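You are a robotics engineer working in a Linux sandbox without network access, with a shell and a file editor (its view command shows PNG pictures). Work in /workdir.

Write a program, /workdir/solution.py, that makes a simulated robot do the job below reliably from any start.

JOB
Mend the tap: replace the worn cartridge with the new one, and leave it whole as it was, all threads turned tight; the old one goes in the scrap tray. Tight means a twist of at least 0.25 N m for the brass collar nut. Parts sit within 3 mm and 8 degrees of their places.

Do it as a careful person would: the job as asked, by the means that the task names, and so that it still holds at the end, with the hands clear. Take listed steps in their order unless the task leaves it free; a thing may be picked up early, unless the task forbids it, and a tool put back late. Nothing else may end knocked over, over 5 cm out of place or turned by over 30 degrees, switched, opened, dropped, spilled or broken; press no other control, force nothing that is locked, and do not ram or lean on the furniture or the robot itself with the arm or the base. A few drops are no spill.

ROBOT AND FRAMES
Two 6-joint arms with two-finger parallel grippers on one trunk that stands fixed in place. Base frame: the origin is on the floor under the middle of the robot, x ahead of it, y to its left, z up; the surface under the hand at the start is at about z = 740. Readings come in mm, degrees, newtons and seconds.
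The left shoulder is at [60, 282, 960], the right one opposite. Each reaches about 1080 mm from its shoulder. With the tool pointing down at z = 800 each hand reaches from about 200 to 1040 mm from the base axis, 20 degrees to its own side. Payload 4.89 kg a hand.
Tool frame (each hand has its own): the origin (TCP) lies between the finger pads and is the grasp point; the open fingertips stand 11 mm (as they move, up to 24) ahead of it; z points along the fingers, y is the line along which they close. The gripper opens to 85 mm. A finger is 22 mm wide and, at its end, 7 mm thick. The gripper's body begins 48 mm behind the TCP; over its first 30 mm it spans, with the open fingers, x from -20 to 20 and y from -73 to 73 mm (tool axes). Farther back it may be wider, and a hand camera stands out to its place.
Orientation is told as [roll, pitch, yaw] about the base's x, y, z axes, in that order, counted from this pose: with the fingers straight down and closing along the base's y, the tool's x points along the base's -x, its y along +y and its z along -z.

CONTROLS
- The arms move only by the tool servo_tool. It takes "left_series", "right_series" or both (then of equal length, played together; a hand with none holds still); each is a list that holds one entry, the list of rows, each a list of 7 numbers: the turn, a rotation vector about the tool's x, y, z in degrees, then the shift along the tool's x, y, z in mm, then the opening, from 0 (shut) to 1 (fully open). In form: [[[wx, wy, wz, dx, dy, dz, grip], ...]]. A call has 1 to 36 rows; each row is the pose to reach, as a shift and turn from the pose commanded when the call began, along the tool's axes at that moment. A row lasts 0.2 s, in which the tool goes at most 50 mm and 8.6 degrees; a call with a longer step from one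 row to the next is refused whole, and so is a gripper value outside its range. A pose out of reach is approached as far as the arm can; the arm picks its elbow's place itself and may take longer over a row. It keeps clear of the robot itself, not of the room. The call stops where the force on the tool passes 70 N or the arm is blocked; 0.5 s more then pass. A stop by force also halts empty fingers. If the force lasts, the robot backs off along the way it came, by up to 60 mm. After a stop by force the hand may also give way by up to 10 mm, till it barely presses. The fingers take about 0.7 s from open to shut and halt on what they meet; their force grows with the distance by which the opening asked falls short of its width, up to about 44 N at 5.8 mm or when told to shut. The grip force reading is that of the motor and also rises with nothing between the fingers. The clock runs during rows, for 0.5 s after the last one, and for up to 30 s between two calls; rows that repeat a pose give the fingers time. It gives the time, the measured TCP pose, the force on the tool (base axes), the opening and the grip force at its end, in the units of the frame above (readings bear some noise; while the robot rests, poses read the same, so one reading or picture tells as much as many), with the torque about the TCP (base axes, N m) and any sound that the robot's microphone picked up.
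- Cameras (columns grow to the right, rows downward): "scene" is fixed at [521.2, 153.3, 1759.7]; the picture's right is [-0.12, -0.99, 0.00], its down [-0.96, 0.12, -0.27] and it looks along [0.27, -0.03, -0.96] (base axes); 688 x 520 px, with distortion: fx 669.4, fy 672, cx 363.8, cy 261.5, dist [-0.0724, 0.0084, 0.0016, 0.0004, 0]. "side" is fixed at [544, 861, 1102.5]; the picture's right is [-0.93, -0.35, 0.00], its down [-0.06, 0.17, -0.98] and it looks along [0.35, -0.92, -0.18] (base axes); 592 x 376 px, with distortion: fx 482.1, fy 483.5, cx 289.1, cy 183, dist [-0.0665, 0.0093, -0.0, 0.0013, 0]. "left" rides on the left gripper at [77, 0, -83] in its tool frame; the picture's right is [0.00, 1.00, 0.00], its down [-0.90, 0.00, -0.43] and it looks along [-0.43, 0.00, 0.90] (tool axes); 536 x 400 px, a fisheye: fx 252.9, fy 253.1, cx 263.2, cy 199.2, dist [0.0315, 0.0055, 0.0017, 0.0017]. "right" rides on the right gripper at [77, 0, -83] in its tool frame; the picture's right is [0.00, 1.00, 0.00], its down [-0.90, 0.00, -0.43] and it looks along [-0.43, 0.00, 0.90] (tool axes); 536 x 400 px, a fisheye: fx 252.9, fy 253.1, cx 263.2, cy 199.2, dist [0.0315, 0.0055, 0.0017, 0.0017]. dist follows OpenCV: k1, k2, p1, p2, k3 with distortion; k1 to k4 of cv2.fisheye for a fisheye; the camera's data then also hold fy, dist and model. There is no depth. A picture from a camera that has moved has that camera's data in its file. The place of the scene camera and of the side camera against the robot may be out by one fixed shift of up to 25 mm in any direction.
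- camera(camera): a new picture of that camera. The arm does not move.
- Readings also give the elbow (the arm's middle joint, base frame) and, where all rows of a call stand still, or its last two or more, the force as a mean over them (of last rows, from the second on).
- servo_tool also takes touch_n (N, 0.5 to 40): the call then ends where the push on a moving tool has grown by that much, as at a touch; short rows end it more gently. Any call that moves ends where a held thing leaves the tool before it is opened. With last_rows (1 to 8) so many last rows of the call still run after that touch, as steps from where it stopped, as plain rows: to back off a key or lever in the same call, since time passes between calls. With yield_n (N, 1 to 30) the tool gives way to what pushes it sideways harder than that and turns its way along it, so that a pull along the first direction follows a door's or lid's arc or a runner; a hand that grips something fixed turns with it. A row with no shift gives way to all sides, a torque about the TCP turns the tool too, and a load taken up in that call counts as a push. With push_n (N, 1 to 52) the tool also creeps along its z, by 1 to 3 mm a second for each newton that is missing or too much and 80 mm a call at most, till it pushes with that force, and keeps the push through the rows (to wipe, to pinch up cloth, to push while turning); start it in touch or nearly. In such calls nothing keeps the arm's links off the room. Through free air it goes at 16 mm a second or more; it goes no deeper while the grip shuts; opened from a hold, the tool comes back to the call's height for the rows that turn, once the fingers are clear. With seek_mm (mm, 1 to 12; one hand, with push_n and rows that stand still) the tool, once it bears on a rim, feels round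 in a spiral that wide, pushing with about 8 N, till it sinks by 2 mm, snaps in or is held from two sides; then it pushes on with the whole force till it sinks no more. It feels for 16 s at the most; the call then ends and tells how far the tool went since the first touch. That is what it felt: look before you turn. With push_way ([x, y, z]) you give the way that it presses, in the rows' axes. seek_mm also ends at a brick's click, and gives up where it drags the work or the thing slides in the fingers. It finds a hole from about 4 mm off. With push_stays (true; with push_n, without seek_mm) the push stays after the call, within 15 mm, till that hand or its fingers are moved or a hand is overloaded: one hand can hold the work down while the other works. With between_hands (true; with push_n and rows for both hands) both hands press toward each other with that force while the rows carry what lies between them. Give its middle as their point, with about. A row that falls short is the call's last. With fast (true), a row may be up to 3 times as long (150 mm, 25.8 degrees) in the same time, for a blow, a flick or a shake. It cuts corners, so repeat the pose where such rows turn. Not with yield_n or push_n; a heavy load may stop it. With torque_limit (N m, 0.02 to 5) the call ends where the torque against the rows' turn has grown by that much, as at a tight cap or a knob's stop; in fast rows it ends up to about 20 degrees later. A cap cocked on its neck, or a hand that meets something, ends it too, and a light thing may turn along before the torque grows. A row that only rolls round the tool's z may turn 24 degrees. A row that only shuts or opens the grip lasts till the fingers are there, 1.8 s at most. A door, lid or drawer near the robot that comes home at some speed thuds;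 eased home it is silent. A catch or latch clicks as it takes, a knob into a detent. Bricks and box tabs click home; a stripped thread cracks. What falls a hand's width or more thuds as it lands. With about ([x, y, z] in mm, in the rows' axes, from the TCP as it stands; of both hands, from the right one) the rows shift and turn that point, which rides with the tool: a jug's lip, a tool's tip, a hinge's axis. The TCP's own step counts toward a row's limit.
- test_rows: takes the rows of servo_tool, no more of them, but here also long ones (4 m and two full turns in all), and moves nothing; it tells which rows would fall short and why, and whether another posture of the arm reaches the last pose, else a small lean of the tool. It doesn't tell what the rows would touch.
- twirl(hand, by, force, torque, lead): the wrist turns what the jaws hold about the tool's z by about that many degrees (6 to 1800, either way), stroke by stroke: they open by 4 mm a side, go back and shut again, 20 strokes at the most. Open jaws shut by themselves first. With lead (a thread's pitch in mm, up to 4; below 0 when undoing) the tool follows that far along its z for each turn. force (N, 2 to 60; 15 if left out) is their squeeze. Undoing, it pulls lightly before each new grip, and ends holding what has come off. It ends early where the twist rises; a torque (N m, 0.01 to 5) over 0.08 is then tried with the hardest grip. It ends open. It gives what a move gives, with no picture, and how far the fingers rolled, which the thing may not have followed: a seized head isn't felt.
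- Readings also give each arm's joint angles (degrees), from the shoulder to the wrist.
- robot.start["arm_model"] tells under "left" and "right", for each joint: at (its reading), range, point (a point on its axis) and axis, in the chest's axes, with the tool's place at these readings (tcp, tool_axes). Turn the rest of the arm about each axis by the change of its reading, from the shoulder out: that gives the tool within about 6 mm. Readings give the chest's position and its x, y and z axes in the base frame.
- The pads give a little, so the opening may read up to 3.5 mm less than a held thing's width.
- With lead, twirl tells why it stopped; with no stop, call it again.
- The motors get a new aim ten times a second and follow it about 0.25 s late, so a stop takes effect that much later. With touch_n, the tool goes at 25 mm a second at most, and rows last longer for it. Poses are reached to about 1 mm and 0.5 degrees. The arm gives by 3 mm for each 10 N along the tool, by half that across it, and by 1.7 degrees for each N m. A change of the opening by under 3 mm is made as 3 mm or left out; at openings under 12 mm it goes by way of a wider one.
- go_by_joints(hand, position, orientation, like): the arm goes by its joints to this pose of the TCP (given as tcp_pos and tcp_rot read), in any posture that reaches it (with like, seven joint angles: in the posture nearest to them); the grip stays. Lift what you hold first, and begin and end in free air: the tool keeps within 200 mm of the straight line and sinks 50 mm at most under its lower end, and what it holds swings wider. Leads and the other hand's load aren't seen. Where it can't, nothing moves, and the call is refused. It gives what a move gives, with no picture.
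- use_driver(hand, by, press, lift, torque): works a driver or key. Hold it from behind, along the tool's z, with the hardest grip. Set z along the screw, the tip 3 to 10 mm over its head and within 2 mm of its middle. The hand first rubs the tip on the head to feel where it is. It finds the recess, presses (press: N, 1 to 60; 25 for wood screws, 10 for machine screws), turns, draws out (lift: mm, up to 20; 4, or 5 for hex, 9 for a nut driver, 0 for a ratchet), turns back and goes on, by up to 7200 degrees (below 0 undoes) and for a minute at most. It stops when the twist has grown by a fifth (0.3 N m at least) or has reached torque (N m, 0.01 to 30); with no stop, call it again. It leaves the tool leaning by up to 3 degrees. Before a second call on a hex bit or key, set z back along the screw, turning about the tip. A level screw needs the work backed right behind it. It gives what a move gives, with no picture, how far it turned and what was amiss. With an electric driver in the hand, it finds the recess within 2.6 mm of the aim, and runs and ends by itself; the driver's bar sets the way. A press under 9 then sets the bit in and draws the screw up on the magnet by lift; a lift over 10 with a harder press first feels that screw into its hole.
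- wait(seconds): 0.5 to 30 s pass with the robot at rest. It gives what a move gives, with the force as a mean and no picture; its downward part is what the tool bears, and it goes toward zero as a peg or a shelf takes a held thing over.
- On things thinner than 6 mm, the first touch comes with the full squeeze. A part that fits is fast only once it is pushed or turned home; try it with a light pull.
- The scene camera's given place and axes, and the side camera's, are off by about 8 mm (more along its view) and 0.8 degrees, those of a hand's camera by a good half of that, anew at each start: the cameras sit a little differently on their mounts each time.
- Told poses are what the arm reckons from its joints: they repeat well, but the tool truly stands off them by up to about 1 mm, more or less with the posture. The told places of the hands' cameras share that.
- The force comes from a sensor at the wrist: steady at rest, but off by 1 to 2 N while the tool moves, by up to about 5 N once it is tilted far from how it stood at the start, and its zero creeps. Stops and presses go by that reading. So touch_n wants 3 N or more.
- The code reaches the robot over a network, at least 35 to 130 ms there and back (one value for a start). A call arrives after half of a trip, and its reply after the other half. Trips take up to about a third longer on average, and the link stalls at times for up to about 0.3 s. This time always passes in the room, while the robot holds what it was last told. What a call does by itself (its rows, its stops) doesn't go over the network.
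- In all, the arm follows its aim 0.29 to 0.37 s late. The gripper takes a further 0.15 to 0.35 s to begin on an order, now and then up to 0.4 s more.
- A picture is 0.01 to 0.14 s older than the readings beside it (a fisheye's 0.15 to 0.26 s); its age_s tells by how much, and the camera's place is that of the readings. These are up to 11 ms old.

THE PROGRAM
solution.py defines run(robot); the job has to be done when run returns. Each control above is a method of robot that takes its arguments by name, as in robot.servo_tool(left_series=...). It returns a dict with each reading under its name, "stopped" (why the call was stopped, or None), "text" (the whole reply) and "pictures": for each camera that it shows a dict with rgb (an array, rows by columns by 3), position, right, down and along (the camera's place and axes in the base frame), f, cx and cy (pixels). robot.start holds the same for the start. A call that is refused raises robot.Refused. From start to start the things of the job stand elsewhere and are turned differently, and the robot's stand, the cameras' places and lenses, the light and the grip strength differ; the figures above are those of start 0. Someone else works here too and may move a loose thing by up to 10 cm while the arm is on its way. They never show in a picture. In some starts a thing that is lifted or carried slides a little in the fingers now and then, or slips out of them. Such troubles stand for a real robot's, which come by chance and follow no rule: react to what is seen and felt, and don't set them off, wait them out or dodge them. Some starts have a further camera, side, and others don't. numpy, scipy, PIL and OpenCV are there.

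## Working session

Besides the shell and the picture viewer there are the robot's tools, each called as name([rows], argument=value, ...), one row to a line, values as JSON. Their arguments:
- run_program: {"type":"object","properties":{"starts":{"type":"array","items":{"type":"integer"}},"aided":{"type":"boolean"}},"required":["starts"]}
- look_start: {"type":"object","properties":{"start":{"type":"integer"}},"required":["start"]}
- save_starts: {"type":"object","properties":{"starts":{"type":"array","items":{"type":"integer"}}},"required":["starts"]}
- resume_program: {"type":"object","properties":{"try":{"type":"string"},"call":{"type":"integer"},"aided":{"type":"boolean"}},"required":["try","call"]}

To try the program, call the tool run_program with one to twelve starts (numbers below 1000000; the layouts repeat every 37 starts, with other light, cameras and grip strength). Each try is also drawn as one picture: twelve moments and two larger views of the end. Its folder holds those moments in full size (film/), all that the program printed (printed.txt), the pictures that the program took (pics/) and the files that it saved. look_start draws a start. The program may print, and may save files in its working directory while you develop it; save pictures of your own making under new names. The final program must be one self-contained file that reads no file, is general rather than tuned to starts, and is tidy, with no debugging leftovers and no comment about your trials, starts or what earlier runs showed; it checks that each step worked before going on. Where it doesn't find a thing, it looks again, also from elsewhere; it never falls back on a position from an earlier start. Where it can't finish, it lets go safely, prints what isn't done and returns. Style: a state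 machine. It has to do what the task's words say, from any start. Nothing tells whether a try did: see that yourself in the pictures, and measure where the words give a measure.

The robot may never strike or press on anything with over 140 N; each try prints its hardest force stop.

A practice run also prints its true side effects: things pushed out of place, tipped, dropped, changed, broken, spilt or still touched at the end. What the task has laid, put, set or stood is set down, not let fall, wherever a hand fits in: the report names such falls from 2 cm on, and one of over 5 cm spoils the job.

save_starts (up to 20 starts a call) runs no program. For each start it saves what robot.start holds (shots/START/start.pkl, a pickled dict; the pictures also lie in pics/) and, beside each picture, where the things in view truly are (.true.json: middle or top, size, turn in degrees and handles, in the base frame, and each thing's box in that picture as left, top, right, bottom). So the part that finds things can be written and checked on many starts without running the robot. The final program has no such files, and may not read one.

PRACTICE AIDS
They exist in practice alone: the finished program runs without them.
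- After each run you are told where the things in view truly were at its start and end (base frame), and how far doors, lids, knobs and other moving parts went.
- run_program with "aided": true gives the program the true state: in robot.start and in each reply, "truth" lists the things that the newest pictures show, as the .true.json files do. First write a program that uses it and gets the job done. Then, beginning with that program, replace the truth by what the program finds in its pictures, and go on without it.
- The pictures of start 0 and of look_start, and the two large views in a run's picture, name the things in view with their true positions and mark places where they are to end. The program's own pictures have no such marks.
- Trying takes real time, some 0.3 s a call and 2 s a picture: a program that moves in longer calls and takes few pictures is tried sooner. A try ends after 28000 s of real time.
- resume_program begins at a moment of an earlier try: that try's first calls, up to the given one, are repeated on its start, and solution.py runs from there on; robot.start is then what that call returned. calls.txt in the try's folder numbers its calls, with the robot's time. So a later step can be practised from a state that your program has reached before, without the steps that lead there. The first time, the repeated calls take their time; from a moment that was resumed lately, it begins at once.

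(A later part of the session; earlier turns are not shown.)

View /workdir/tmp/a.png

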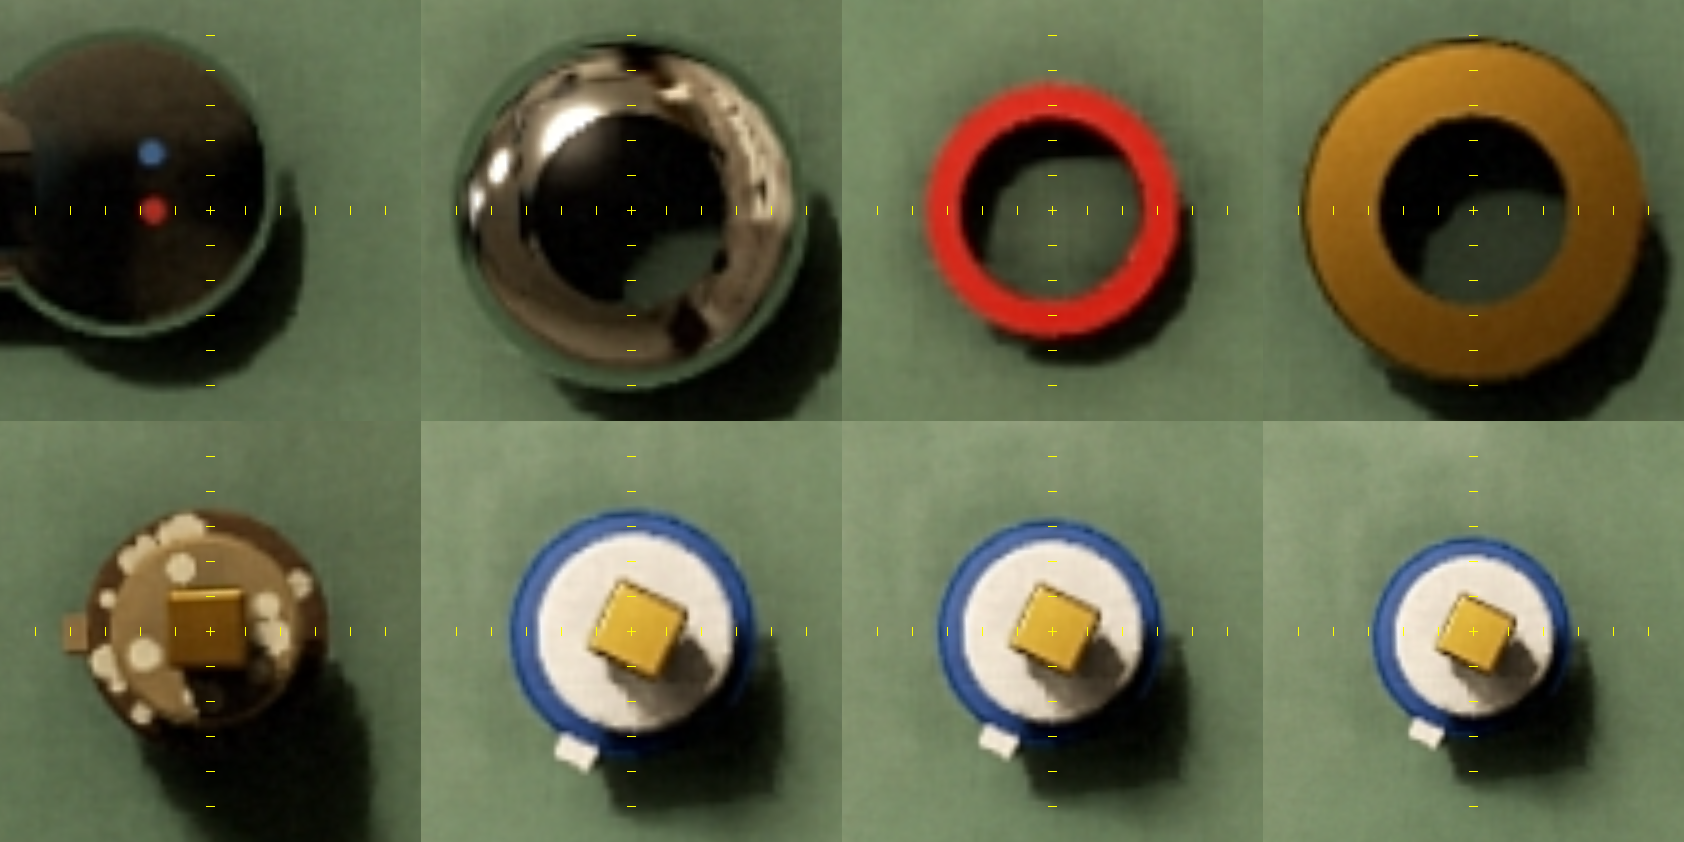

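```bash
cd /workdir && ls -la . src tmp runs && cat src/00_head.py src/10_vision.py
```

```text
.:
total 88
drwxr-xr-x  8 agent agent 4096 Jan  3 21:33 .
drwxr-xr-x 22 root  root  4096 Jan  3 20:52 ..
-rw-r--r--  1 agent agent 1020 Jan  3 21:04 exp1.py
-rw-r--r--  1 agent agent  955 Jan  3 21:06 exp2.py
-rw-r--r--  1 agent agent 1295 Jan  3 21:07 exp3.py
-rw-r--r--  1 agent agent  400 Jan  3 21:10 exp4.py
-rw-r--r--  1 agent agent 1277 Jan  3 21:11 exp5.py
-rw-r--r--  1 agent agent 1684 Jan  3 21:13 exp6.py
-rw-r--r--  1 agent agent 1086 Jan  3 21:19 exp7.py
-rw-r--r--  1 agent agent 4069 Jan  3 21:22 exp8.py
-rw-r--r--  1 agent agent 3247 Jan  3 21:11 lib0.py
-rw-r--r--  1 agent agent 1566 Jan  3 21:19 lib1.py
-rw-r--r--  1 agent agent  814 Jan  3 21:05 mont.py
drwxr-xr-x  2 agent agent 4096 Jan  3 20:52 pics
drwxr-xr-x 10 agent agent 4096 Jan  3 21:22 runs
drwxr-xr-x 39 agent agent 4096 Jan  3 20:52 shots
-rw-r--r--  1 agent agent 8882 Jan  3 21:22 solution.py
drwxr-xr-x  2 agent agent 4096 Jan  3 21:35 src
drwxr-xr-x  3 agent agent 4096 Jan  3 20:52 start0
drwxr-xr-x  2 agent agent 4096 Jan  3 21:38 tmp

runs:
total 40
drwxr-xr-x 10 agent agent 4096 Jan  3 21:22 .
drwxr-xr-x  8 agent agent 4096 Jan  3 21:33 ..
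drwxr-xr-x  4 agent agent 4096 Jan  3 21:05 003_start0
drwxr-xr-x  4 agent agent 4096 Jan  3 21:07 004_start0
drwxr-xr-x  4 agent agent 4096 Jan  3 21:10 005_start0
drwxr-xr-x  4 agent agent 4096 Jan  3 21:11 006_start0
drwxr-xr-x  4 agent agent 4096 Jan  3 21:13 007_start0
drwxr-xr-x  4 agent agent 4096 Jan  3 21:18 008_start0
drwxr-xr-x  4 agent agent 4096 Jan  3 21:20 009_start3
drwxr-xr-x  4 agent agent 4096 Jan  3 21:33 010_start3

src:
total 24
drwxr-xr-x 2 agent agent 4096 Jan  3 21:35 .
drwxr-xr-x 8 agent agent 4096 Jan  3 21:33 ..
-rw-r--r-- 1 agent agent 1194 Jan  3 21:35 00_head.py
-rw-r--r-- 1 agent agent 9410 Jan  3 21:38 10_vision.py

tmp:
total 5208
drwxr-xr-x 2 agent agent    4096 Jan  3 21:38 .
drwxr-xr-x 8 agent agent    4096 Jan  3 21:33 ..
-rw-r--r-- 1 agent agent 1246368 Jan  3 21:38 a.png
-rw-r--r-- 1 agent agent  570427 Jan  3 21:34 b.png
-rw-r--r-- 1 agent agent    1170 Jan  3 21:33 col.py
-rw-r--r-- 1 agent agent    3048 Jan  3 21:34 geo.py
-rw-r--r-- 1 agent agent 3482378 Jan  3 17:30 m.png
-rw-r--r-- 1 agent agent     968 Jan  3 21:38 t_dim.py
-rw-r--r-- 1 agent agent     973 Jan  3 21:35 t_scene.py
"""Mend a mixer tap: strip it, swap its cartridge and build it up again.

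Lengths are in mm, angles in degrees, forces in N.  The frame of a thing stands on
its foot with z up; its spout, handle or lug points along -x.  A hand of the same
yaw thus closes across that feature and has its camera on that side.
"""
import math
from dataclasses import dataclass

import cv2
import numpy as np
from scipy.optimize import least_squares
from scipy.spatial.transform import Rotation

BENCH_Z = 740.0             # rough height of the bench; a touch on the tap gives the true one
UP = np.array([0.0, 0.0, 1.0])


def rotation(axes, angles):
    return Rotation.from_euler(axes, angles, degrees=True).as_matrix()


def wrap(angle, period=360.0):
    return (angle + period / 2) % period - period / 2


def heading(yaw):
    return np.array([math.cos(math.radians(yaw)), math.sin(math.radians(yaw))])


def bearing(vector):
    return math.degrees(math.atan2(vector[1], vector[0]))


def at(xy, z):
    return np.array([xy[0], xy[1], z], float)


def length(vectors):
    return np.linalg.norm(vectors, axis=-1)


def ramp(values, low, high):
    return np.clip((values - low) / (high - low), 0.0, 1.0)


# ---------------------------------------------------------------------------- seeing

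def colour_classes(image):
    """How much each pixel is of each colour (0 to 1), judged against the green bench."""
    red, green, blue = cv2.split(image)
    on_bench = (green > 1.02 * np.maximum(red, blue)) & (green > 30)
    bench = np.median(image[on_bench] if on_bench.any() else image.reshape(-1, 3), axis=0)
    red, green, blue = cv2.split((image / np.maximum(bench, 1) + 0.05).astype(np.float32))
    redness, blueness = np.log(red / green), np.log(blue / green)
    classes = {
        "red": ramp(redness, 0.6, 1.1) * ramp(redness + blueness, 0.3, 0.7),
        "blue": ramp(blueness, 0.2, 0.45) * ramp(blueness - redness, 0.1, 0.4),
        "brass": ramp(-blueness, 0.15, 0.45) * ramp(redness, 0.15, 0.3) * ramp(-redness, -1.3, -1.0),
    }
    classes["warm"] = ramp(redness, 0.08, 0.2) * (1 - classes["red"])
    classes["white"] = classes["warm"] * ramp(green, 0.6, 1.1)
    classes["grey"] = classes["warm"] * (1 - classes["brass"])
    classes["bench"] = (1 - ramp(redness, 0.08, 0.2)) * (1 - classes["blue"]) * ramp(green, 0.08, 0.2)
    classes["not red"] = 1 - classes["red"]
    classes["not brass"] = 1 - classes["brass"]
    return classes


class View:
    """A picture and its camera; trim corrects the camera's told place (mm) and axes (degrees)."""

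    def __init__(self, picture, trim=np.zeros(6)):
        self.picture = picture
        self.image = cv2.GaussianBlur(np.asarray(picture["rgb"], np.float32), (0, 0), 0.7)
        self.classes = colour_classes(self.image)
        self.set_trim(trim)

    def set_trim(self, trim):
        told = np.column_stack([self.picture[axis] for axis in ("right", "down", "along")])
        self.position = np.asarray(self.picture["position"]) + told @ trim[:3]
        self.axes = told @ Rotation.from_rotvec(trim[3:], degrees=True).as_matrix()

    def project(self, points):
        """The pixels (column, row) of points of the base frame."""
        lens = self.picture
        local = (points - self.position) @ self.axes
        depth = np.maximum(local[..., 2], 1e-3)
        x, y = local[..., 0] / depth, local[..., 1] / depth
        radius = np.hypot(x, y) + 1e-9
        k = list(lens.get("dist", ())) + [0.0] * 5
        if lens.get("model") == "fisheye":
            angle = np.arctan(radius)
            scale = angle * np.polyval([k[3], k[2], k[1], k[0], 1], angle ** 2) / radius
            x, y = x * scale, y * scale
        else:
            r2 = np.minimum(radius ** 2, 2.0)
            scale = np.polyval([k[4], k[1], k[0], 1], r2)
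            x, y = (x * scale + 2 * k[2] * x * y + k[3] * (r2 + 2 * x * x),
                    y * scale + 2 * k[3] * x * y + k[2] * (r2 + 2 * y * y))
        return np.stack([lens["cx"] + lens["f"] * x, lens["cy"] + lens.get("fy", lens["f"]) * y], -1)

    def colour_at(self, colour, points):
        return sample(self.classes[colour], self.project(points))


def sample(image, pixels):
    """The image's values at a two-dimensional array of pixels; 0 outside of it."""
    return cv2.remap(image, pixels.astype(np.float32), None, cv2.INTER_LINEAR)


def grid(centre, reach, step, z=0.0):
    """Points of a level square about centre."""
    ticks = step * np.arange(-round(reach / step), round(reach / step) + 1)
    x, y = np.meshgrid(centre[0] + ticks, centre[1] + ticks)
    return np.dstack([x, y, np.full(x.shape, z)])


def disc(inner, outer, x0=0.0, y0=0.0):
    return lambda x, y: (np.hypot(x - x0, y - y0) >= inner) & (np.hypot(x - x0, y - y0) <= outer)


def strip(start, end, half_width, y0=0.0):
    return lambda x, y: (x >= start) & (x <= end) & (abs(y - y0) <= half_width)


def border(half_x, half_y, width):
    return lambda x, y: abs(np.maximum(abs(x) - half_x, abs(y) - half_y) - width / 2) <= width / 2


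@dataclass
class Look:
    """What a thing looks like: level patches (height, shape, colour) within a radius."""
    radius: float
    period: float           # the turn after which it looks the same; 0 if it is round
    patches: list


@dataclass
class Sighting:
    xy: np.ndarray
    yaw: float = 0.0
    score: float = 0.0


TAP_LOOK = Look(125, 360, [
    (6, strip(-52, 52, 67), "warm"), (62, strip(-117, -65, 10), "warm"), (145, strip(-80, 15, 9), "warm"),
    (0, strip(60, 72, 75), "bench"), (0, strip(-72, -60, 75), "bench"),
    (0, strip(-60, 60, 6, 81), "bench"), (0, strip(-60, 60, 6, -81), "bench")])
TRAY_LOOK = Look(115, 180, [(14, strip(-68, 68, 53), "red"), (14, border(73, 58, 12), "not red")])
DOTS_LOOK = Look(12, 360, [
    (23, disc(0, 2, 4, 4), "red"), (23, disc(0, 2, 4, -4), "blue"), (23, disc(3, 5, 4, 4), "not red")])
LEVER_LOOK = Look(100, 360, [
    (23, disc(0, 19), "warm"), (26, strip(-82, -22, 9), "warm"), (15, disc(27, 34), "bench"),
    (24, strip(-85, -35, 4, 20), "bench"), (24, strip(-85, -35, 4, -20), "bench")])
DOME_LOOK = Look(42, 0, [(28, disc(15, 24), "grey"), (18, disc(31, 40), "bench")])
RING_LOOK = Look(28, 0, [(7, disc(13, 17), "red"), (5, disc(0, 9), "not red"), (5, disc(20, 26), "not red")])
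NUT_LOOK = Look(38, 0, [(17, disc(14, 24), "brass"), (10, disc(28, 36), "bench"), (10, disc(0, 8), "not brass")])
NEW_LOOK = Look(42, 0, [(28, disc(12, 19), "blue"), (51, disc(0, 12), "white"), (25, disc(28, 40), "bench")])
WORN_LOOK = Look(38, 0, [(40, disc(0, 16), "warm"), (68, disc(0, 5), "brass"), (30, disc(25, 36), "bench")])


def match(view, look, centre, reach, step, foot_z, yaws=None, shun=()):
    """The best place of a look within reach of centre, outside the circles (xy, radius) to shun."""
    places = grid(centre, reach + look.radius, step)
    maps = [view.colour_at(colour, places + UP * (foot_z + height)) for height, _, colour in look.patches]
    allowed = np.abs(places[..., :2] - centre).max(axis=-1) <= reach
    for xy, radius in shun:
        allowed &= length(places[..., :2] - xy) > radius
    if yaws is None:
        yaws = np.arange(0, look.period or 1, 7.5)
    best = Sighting(np.array(centre, float))
    for yaw in yaws:
        local = grid((0, 0), look.radius, step) @ rotation("z", yaw)
        score = allowed.astype(np.float32)
        for shares, (_, shape, _) in zip(maps, look.patches):
            kernel = shape(local[..., 0], local[..., 1]).astype(np.float32)
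            score *= np.maximum(cv2.filter2D(shares, -1, kernel / kernel.sum()), 0)
        peak = np.unravel_index(score.argmax(), score.shape)
        mean = float(score[peak]) ** (1 / len(maps))
        if mean > best.score:
            best = Sighting(places[peak][:2], wrap(yaw), mean)
    return best


def arc(radius, z, start=0.0, end=360.0, x0=0.0, y0=0.0):
    """An edge: rows of a point and a second point just beside it, about 1 mm apart."""
    count = max(12, round(radius * math.radians(end - start)))
    angles = np.radians(np.linspace(start, end, count, endpoint=False))[:, None] + [0.0, 0.01]
    return np.dstack([x0 + radius * np.cos(angles), y0 + radius * np.sin(angles), np.full(angles.shape, z)])


def line(start, end, spacing=1.0):
    start, end = np.array(start, float), np.array(end, float)
    shares = np.linspace(0, 1, round(length(end - start) / spacing))[:, None] + [0.0, 0.001]
    return start + shares[..., None] * (end - start)


def outline(half_x, half_y, z, spacing):
    x, y = 0.8 * half_x, 0.8 * half_y
    return np.vstack([line((side * half_x, -y, z), (side * half_x, y, z), spacing) for side in (-1, 1)]
                     + [line((-x, side * half_y, z), (x, side * half_y, z), spacing) for side in (-1, 1)])


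def edge_normals(view, edges):
    pixels = view.project(edges)
    tangents = pixels[:, 1] - pixels[:, 0]
    return pixels[:, 0], tangents[:, ::-1] * [1, -1] / length(tangents)[:, None]


def contrast(view, pixels, normals):
    return length(sample(view.image, pixels + 0.6 * normals) - sample(view.image, pixels - 0.6 * normals))


def trace(view, placed, start, spread, reaches=(4.0, 2.5, 1.5)):
    """Fit the edges placed(values) to the picture, from start +- spread.

    Gives the values and the share of the edges that the picture bears out.
    """
    start = values = np.array(start, float)
    for reach in reaches:
        pixels, normals = edge_normals(view, placed(values))
        steps = np.arange(-reach, reach + 0.01, 0.1)
        strength = contrast(view, pixels[:, None] + steps[:, None] * normals[:, None], normals[:, None])
        best = (strength * (1 - 0.3 * (steps / reach) ** 2)).argmax(axis=1)
        found = pixels + steps[best, None] * normals
        weights = ramp(strength[np.arange(len(best)), best], 3, 15) * (abs(steps[best]) < reach - 0.15)

        def misses(trial):
            return ((view.project(placed(trial)[:, 0]) - found) * normals).sum(axis=1)

        values = least_squares(lambda trial: np.r_[weights * misses(trial), 0.5 * (trial - start) / spread],
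                               values, loss="cauchy", f_scale=reach / 3).x
    return values, float(np.mean((weights > 0.3) & (abs(misses(values)) < 0.8)))


def trace_upright(view, edges, guess, foot_z, turn=5.0):
    """Sharpen the sighting of a thing that stands upright at a known height."""
    def placed(values):
        return edges @ rotation("z", values[2]).T + at(values[:2], foot_z)

    values, share = trace(view, placed, [*guess.xy, guess.yaw], np.array([3.0, 3.0, turn]))
    return Sighting(values[:2], values[2], share)
```

```bash
cd /workdir && cat lib0.py lib1.py && cat exp8.py && cat tmp/t_scene.py tmp/t_dim.py tmp/geo.py
```

```text
import math, time, json, pickle
import numpy as np, cv2
from scipy.spatial.transform import Rotation as Rot
R0 = np.diag([-1.0, 1.0, -1.0])
def ori(roll=0, pitch=0, yaw=0):
    return Rot.from_euler('xyz', [roll, pitch, yaw], degrees=True).as_matrix() @ R0
def rpy(R):
    return Rot.from_matrix(R @ R0.T).as_euler('xyz', degrees=True)
class Arm:
    def __init__(s, robot, side, st):
        s.r = robot; s.side = side; s.grip = 1.0; s.upd(st)
        if s.width < 80: s.grip = 0.0
    def upd(s, o):
        s.o = o; k = s.side
        if k+'_tcp_pos' not in o: return o
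        s.p = np.array(o[k+'_tcp_pos'], float); s.R = ori(*o[k+'_tcp_rot'])
        s.F = np.array(o[k+'_ft_force'], float); s.T = np.array(o[k+'_torque'], float)
        s.width = o[k+'_width']; s.q = o[k+'_joint angles']; s.ff = o[k+'_finger_force']
        return o
    def log(s, tag=''):
        print(tag, 't=%.1f' % s.o['time'], s.side, 'p', s.p.round(1), 'rpy', rpy(s.R).round(1), 'F', s.F.round(1), 'T', s.T.round(2), 'w', s.width, 'ff', s.ff, 'q7', s.q[-1], 'stop:', s.o.get('stopped'), s.o.get('sound', ''))
    def rows(s, rows, **kw):
        return s.upd(s.r.servo_tool(**{s.side+'_series': [[[float(x) for x in r] for r in rows]]}, **kw))
    def move(s, p=None, R=None, grip=None, step=40.0, turn=8.0, hold=0, **kw):
        p = s.p if p is None else np.array(p, float); R = s.R if R is None else R
        if grip is not None: s.grip = grip
        while True:
            d = s.R.T @ (p - s.p); w = Rot.from_matrix(s.R.T @ R).as_rotvec(degrees=True)
            n = max(1, math.ceil(np.linalg.norm(d)/step), math.ceil(np.linalg.norm(w)/turn))
            m = min(n, 36-hold)
            rows = [[*(w*i/n), *(d*i/n), s.grip] for i in range(1, m+1)]
            if m == n: rows += [rows[-1]]*hold
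            o = s.rows(rows, **kw)
            if m == n or o['stopped']: return o
    def setgrip(s, g, n=2):
        s.grip = g
        return s.rows([[0,0,0,0,0,0,g]]*n)
    def pic(s, name=None, cam=None):
        o = s.r.camera(camera=cam or s.side); p = o['pictures'][cam or s.side]
        if name:
            pickle.dump(dict(pic=p, p=s.p, R=s.R, truth=o.get('truth')), open(name+'.pkl', 'wb'))
            cv2.imwrite(name+'.png', p['rgb'][..., ::-1])
        return p
CAM = np.array([77, 0, -83.0]); ALONG = np.array([-0.4315, 0, 0.9021])
def view_pose(target, dist, elev, yaw):
    """tool pose such that camera looks at target from dist, elevation elev (90=straight down)"""
    R = ori(0, 0, yaw) @ Rot.from_euler('y', -((90-elev) - 25.56), degrees=True).as_matrix()
    c = np.array(target, float) - dist * (R @ ALONG)
    return c - R @ CAM, R
def thing(truth, name):
    ts = truth['things'] if isinstance(truth, dict) else truth
    for t in ts:
        if name in t['name']: return t
def show(o, *names):
    for t in o.get('truth', []):
        if not names or any(n in t['name'] for n in names):
            if 'leaflet' in t['name'] or 'tray' in t['name']: continue
            print('     T', {k: v for k, v in t.items() if k != 'box'})
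def extra(o):
    print('    ', [ (k,v) for k,v in o.items() if not k.startswith(('left_','right_','chest','text','truth','pictures'))], [l for l in o['text'].split('\n') if l.split(':')[0] not in o])
class Arm2(Arm):
    def __init__(s, *a):
        super().__init__(*a); s.cp = s.p.copy(); s.cR = s.R.copy()
    def rows(s, rows, **kw):
        o = super().rows(rows, **kw)
        if o['stopped'] or 'push_n' in kw or 'yield_n' in kw:
            s.cp = s.p.copy(); s.cR = s.R.copy()
        else:
            r = np.array(rows[-1], float)
            s.cp = s.cp + s.cR @ r[3:6]; s.cR = s.cR @ Rot.from_rotvec(r[:3], degrees=True).as_matrix()
        return o
    def move(s, p=None, R=None, grip=None, step=40.0, turn=8.0, hold=0, **kw):
        p = s.cp if p is None else np.array(p, float); R = s.cR if R is None else R
        if grip is not None: s.grip = grip
        while True:
            d = s.cR.T @ (p - s.cp); w = Rot.from_matrix(s.cR.T @ R).as_rotvec(degrees=True)
            n = max(1, math.ceil(np.linalg.norm(d)/step), math.ceil(np.linalg.norm(w)/turn))
            m = min(n, 36-hold)
            rows = [[*(w*i/n), *(d*i/n), s.grip] for i in range(1, m+1)]
            if m == n: rows += [rows[-1]]*hold
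            o = s.rows(rows, **kw)
            if m == n or o['stopped']: return o
    def log(s, tag=''):
        np.set_printoptions(suppress=True)
        ex = {k: v for k, v in s.o.items() if not k.startswith(('left','right','chest','text','truth','pictures','stopped','time'))}
        print(tag, 't=%.1f' % s.o['time'], 'p', s.p.round(1), 'e', (s.p-s.cp).round(1), 'rpy', rpy(s.R).round(1), 'F', np.round(s.o.get(s.side+'_mean force', s.F),1), 'T', s.T.round(2), 'w', s.width, 'ff', s.ff, (s.o.get('stopped') or '')[:110], ex or '')
def run(robot):
    t0=time.time()
    L = Arm2(robot, 'left', robot.start); Y=-1; R=ori(0,0,Y)
    Rr = Arm2(robot, 'right', robot.start); Rr.move([380,-480,1080]); Rr.log('park')
    tx,ty=731,116.5
    def tr(*n): show(robot.camera(camera='left'),*n)
    def top(g,z,name,dx=0):
        L.move([tx+dx,ty,z+35],R); L.setgrip(g/85,1); L.move([tx+dx,ty,z+27],R); L.move([tx+dx,ty,z+15],R,touch_n=5,step=1); L.log('top '+name); L.move([tx+dx,ty,z+40],R)
    def take(z,g,name):
        L.move([L.cp[0],L.cp[1],915],R); L.move([tx,ty,915],R,grip=g)
        top(*{'lever':(20,884),'dome':(30,860),'ring':(28,853),'nut':(34,845),'worn':(0,876)}[name],name)
        L.setgrip(g,1); L.move([tx,ty,z],R,hold=1); L.setgrip(0,1); L.log('grip '+name)
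    def pull(z=915):
        L.rows([[0,0,0,0,0,-2*i,0] for i in range(1,9)]); L.log('pulled')
        L.move([tx,ty,z]); L.move([tx,ty,z],R)
    def lay(x,y,z,g,name):
        L.move([x,y,L.cp[2]],R); L.move([x,y,z+8],R); L.move([x,y,z-8],R,touch_n=4,step=2); L.log('down')
        L.setgrip(g,1); L.move([x,y,870],R); L.move([x+77,y,870],R,grip=1,hold=2); L.pic('lay_'+name); 
    def fetch(x,y,z,g,RR=R,zz=915):
        L.move([L.cp[0],L.cp[1],915]); L.move([x,y,915],RR,grip=g); L.move([x,y,z],RR,hold=1); L.setgrip(0,1); L.log('fetch'); L.move([x,y,zz]); L.move([tx,ty,zz],R); L.log('over')
    def probe(name,z0,z1,offs,f=6):
        for dx,dy,a in offs:
            RR=ori(0,0,Y+a)
            L.move([tx+dx,ty+dy,z0],RR,hold=1); L.log(f'  pre'); L.move([tx+dx,ty+dy,z1],RR,touch_n=f,step=2.5); L.log(f'probe {name} {dx} {dy} {a}')
            if (dx,dy,a)!=offs[-1]: L.move([L.cp[0],L.cp[1],z0],step=10)
    def push(fs):
        for f in fs:
            L.rows([[0,0,0,0,0,0,L.grip]]*4,push_n=f); L.log('push %d'%f)
    L.move([tx,ty,930],R,grip=.75)
    take(886,.75,'lever'); pull(); lay(620,290,765,.75,'lever')
    L.move([620,290,915]); L.move([tx,ty,915],ori(0,0,Y+90),grip=.9); L.move([tx,ty,852],hold=1); L.setgrip(0,2); L.log('cross'); tx=L.p[0]; L.setgrip(.9,1); L.move([tx,ty,915])
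    take(852,.9,'dome'); pull(); lay(720,290,765,.85,'dome')
    take(868.5,.65,'ring'); pull(); lay(720,400,764,.65,'ring')
    take(852,.8,'nut')
    for a in (1,1,1,2,5,10):
        L.rows([[0,0,-a,0,0,0,0]]*2); L.log('break')
    for i in range(3):
        o=L.upd(robot.twirl(hand='left',by=-1800,force=40,lead=-1.5)); L.cp=L.p.copy(); L.cR=L.R.copy(); L.log('twirl')
        if L.width<50: break
    L.grip=0; L.move([tx,ty,915]); L.move([tx,ty,915],R); lay(620,400,764,.85,'nut')
    take(882,.4,'worn'); pull(930); L.pic('h_worn'); lay(620,500,816,.4,'worn')
    L.move([620,500,900]); L.move([531+77,27,870],R,grip=1,hold=2); L.pic('lay_new'); 
    c=thing(robot.camera(camera='left')['truth'],'new'); print(c)
    a=math.radians(c['yaw']-90); cx,cy=c['centre'][0]-1.5*math.cos(a),c['centre'][1]-1.5*math.sin(a)
    fetch(cx,cy,816,.4,ori(0,0,c['yaw']+90),930); L.pic('h_new'); tr('new')
    probe('cart',925,878,[(3,0,0),(2,0,0),(1,0,0),(0,0,15),(0,0,8),(0,0,4),(0,0,0)],f=8)
    push([10,20,35]); tr('new'); L.setgrip(.4,1); L.log('open'); top(0,876,'new'); tr('new')
    fetch(620,400,764,.8); L.pic('h_nut'); probe('nut',905,850,[(3,0,0),(2,0,0),(1,0,0),(0,0,0)]); tr('nut')
    for i in range(4):
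        o=L.upd(robot.twirl(hand='left',by=1800,force=30,lead=1.5,torque=0.6)); L.cp=L.p.copy(); L.cR=L.R.copy(); L.log('twirl'); tr('nut')
        if o['stopped']: break
    L.grip=.85; L.move([tx,ty,900]); L.move([tx,ty,900],R); top(34,845,'nut')
    fetch(720,400,763.5,.65); L.pic('h_ring'); probe('ring',905,864,[(3,0,0),(2,0,0),(1,0,0),(0,0,0)]); L.setgrip(.6,1); top(28,853,'ring'); tr('ring')
    fetch(720,290,764,.9); L.pic('h_dome'); probe('dome',905,848,[(3,0,0),(2,0,0),(1,0,0),(0,0,0)]); push([10,20,35]); L.setgrip(.9,1); top(30,860,'dome'); tr('dome')
    fetch(620,290,765,.75); L.pic('h_lever'); probe('lever',908,882,[(3,0,0),(2,0,0),(1,0,0),(0,0,12),(0,0,6),(0,0,0)]); push([10,20,35]); L.setgrip(.75,1); top(20,884,'lever'); tr('lever')
    L.move([tx,ty,960])
    print('real',time.time()-t0)
exec(open('src/00_head.py').read()+open('src/10_vision.py').read())
import pickle,json,glob,time
def truth(s):
    th={}
    for f in glob.glob(f'shots/{s%37}/pics/*.true.json'):
        for t in json.load(open(f))['things']: th[t['name']]=t
    return th
if __name__=='__main__':
  for s in range(37):
    P=pickle.load(open(f'shots/{s}/start.pkl','rb'))['pictures']; th=truth(s)
    v=View(P['scene']); t0=time.time(); out=f'{s:2d}'
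    for nm,look,tr,step in (('tap',TAP_LOOK,th['chrome dome cover'],5),('tray',TRAY_LOOK,th['scrap tray inside'],6),('new',NEW_LOOK,th['new cartridge'],2.5)):
        c=np.array(tr.get('centre',tr.get('top'))[:2])
        m=match(v,look,np.array([700,0]),650,step,740)
        m2=match(v,look,np.array([700,0]),650,step,740,shun=[(c,90)])
        out+=f' | {nm} d={np.round(m.xy-c).astype(int)} dy={wrap(m.yaw-tr["yaw"]-(90 if nm=="tap" else 0),look.period or 1):.0f} {m.score:.2f}/{m2.score:.2f}'
    print(out,'%.1fs'%(time.time()-t0))
exec(open('src/00_head.py').read()+open('src/10_vision.py').read())
import pickle
np.set_printoptions(suppress=True,precision=2)
ims=[]
for n,look,z,r in (('lever',LEVER_LOOK,23,19.5),('dome',DOME_LOOK,31.5,14),('ring',RING_LOOK,8,17),('nut',NUT_LOOK,17,13),('worn',WORN_LOOK,36,17.5),('new',NEW_LOOK,36,17.5),('new',NEW_LOOK,51,12.5),('new',NEW_LOOK,70,4.8)):
    d=pickle.load(open(f'runs/010_start3/lay_{n}.pkl','rb')); v=View(d['pic'])
    m=match(v,look,v.position[:2],40,1,740)
    vals,sh=trace(v,lambda q:arc(1,0)*[q[2],q[2],1]+at(q[:2],740+z) if 0 else arc(r,0)*(q[2]/r)+at(q[:2],740+z),[*m.xy,r],np.array([3,3,3.]))
    print(n,m,vals,sh)
    im=sample(d['pic']['rgb'][...,::-1].copy(),v.project(grid(vals[:2],30,1/7,740+z)))
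    for k in range(-25,26,5): cv2.line(im,(210+k*7,206),(210+k*7,214),(0,255,255)); cv2.line(im,(206,210+k*7),(214,210+k*7),(0,255,255))
    ims.append(im)
cv2.imwrite('tmp/a.png',np.vstack([np.hstack(ims[:4]),np.hstack(ims[4:])]))
import pickle,cv2,numpy as np
from scipy.spatial.transform import Rotation as Rot
from scipy.optimize import least_squares
exec(open('tmp/col.py').read().split('out=[]')[0])
def proj(P,trim,X):
    A=np.column_stack([P['right'],P['down'],P['along']]); c=P['position']+A@trim[:3]; A=A@Rot.from_rotvec(trim[3:],degrees=True).as_matrix()
    q=(X-c)@A; r=np.hypot(q[...,0],q[...,1])+1e-9; t=np.arctan2(r,q[...,2]); k=P['dist']
    d=t*(1+k[0]*t**2+k[1]*t**4+k[2]*t**6+k[3]*t**8)/r
    return np.stack([P['cx']+P['f']*d*q[...,0],P['cy']+P['fy']*d*q[...,1]],-1)
fs=['runs/003_start0/v%d.pkl'%i for i in (3,4,5,6,8)]+['runs/004_start0/a0.pkl','runs/004_start0/a1.pkl']
Ps=[pickle.load(open(f,'rb'))['pic'] for f in fs]
obs=[]
for P in Ps:
    c=proj(P,np.zeros(6),np.array([843,199,884.])).round().astype(int)
    im=cv2.GaussianBlur(P['rgb'].astype(np.float32),(0,0),1.0)
    o=[]
    for m in (im[...,0]-im[...,1],im[...,2]-im[...,0]):
        m=m-cv2.medianBlur(m,5)*0
        w=m[c[1]-16:c[1]+17,c[0]-22:c[0]+23] if c[1]>16 else None
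        j,i=np.unravel_index(w.argmax(),w.shape); i+=c[0]-22; j+=c[1]-16
        w=m[j-6:j+7,i-6:i+7]; w=np.clip(w-(w.max()+np.median(w))/2,0,None); yy,xx=np.mgrid[-6:7,-6:7]
        o.append([i+(w*xx).sum()/w.sum(),j+(w*yy).sum()/w.sum()])
    obs.append(o)
obs=np.array(obs)
def res(x):
    X=np.array([[x[6],x[7],884],[x[8],x[9],884]])
    return np.concatenate([(proj(P,x[:6],X)-o).ravel()/0.3 for P,o in zip(Ps,obs)]+[x[:3]/4,x[3:6]/0.4])
r=least_squares(res,[0]*6+[843,203,843,195],loss='soft_l1'); np.set_printoptions(suppress=True,precision=2); print(r.x); print(r.fun*0.3)
trim=r.x[:6]
def ortho(P,trim,c,yaw,z,x0,x1,y0,y1,s):
    a=np.radians(yaw); ex=np.array([np.cos(a),np.sin(a),0]); ey=np.array([-np.sin(a),np.cos(a),0])
    yy,xx=np.mgrid[y0:y1:1/s,x0:x1:1/s]
    X=np.array([*c,z])+xx[...,None]*ex+yy[...,None]*ey
    im=cv2.remap(P['rgb'][...,::-1].copy(),proj(P,trim,X).astype(np.float32),None,cv2.INTER_CUBIC)
    for x in range(x0,x1,10):
        for y in range(y0,y1,10): cv2.circle(im,(int((x-x0)*s),int((y-y0)*s)),2 if x%50==0 and y%50==0 else 1,(0,255,255) if x or y else (0,0,255),-1)
    cv2.putText(im,'z=%g x0=%d y0=%d'%(z,x0,y0),(4,16),0,0.5,(255,255,255),1)
    return im
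if __name__=='__main__':
    c=(839.9,199.4)
    v6=Ps[3]; a8=pickle.load(open('runs/008_start0/a7.pkl','rb'))['pic']
    ims=[ortho(a8,trim,c,7,746,-130,70,-80,80,4),ortho(Ps[2],trim,c,7,746,-130,70,-80,80,4),ortho(a8,trim,c,7,805,-130,70,-80,80,4),ortho(Ps[2],trim,c,7,884,-130,70,-80,80,4)]
    cv2.imwrite('tmp/a.png',np.vstack([np.hstack(ims[:2]),np.hstack(ims[2:])]))
    # side elevation
    P=pickle.load(open('runs/003_start0/v7.pkl','rb'))['pic']; a=np.radians(7)
    zz,xx=np.mgrid[900:730:-0.25,-130:70:0.25]
    X=np.stack([c[0]+xx*np.cos(a),c[1]+xx*np.sin(a),zz],-1)
    im=cv2.remap(P['rgb'][...,::-1].copy(),proj(P,trim,X).astype(np.float32),None,cv2.INTER_CUBIC)
    for x in range(0,800,40):
        for y in range(0,680,40): cv2.circle(im,(x,y),1,(0,255,255),-1)
    cv2.imwrite('tmp/b.png',im)
```

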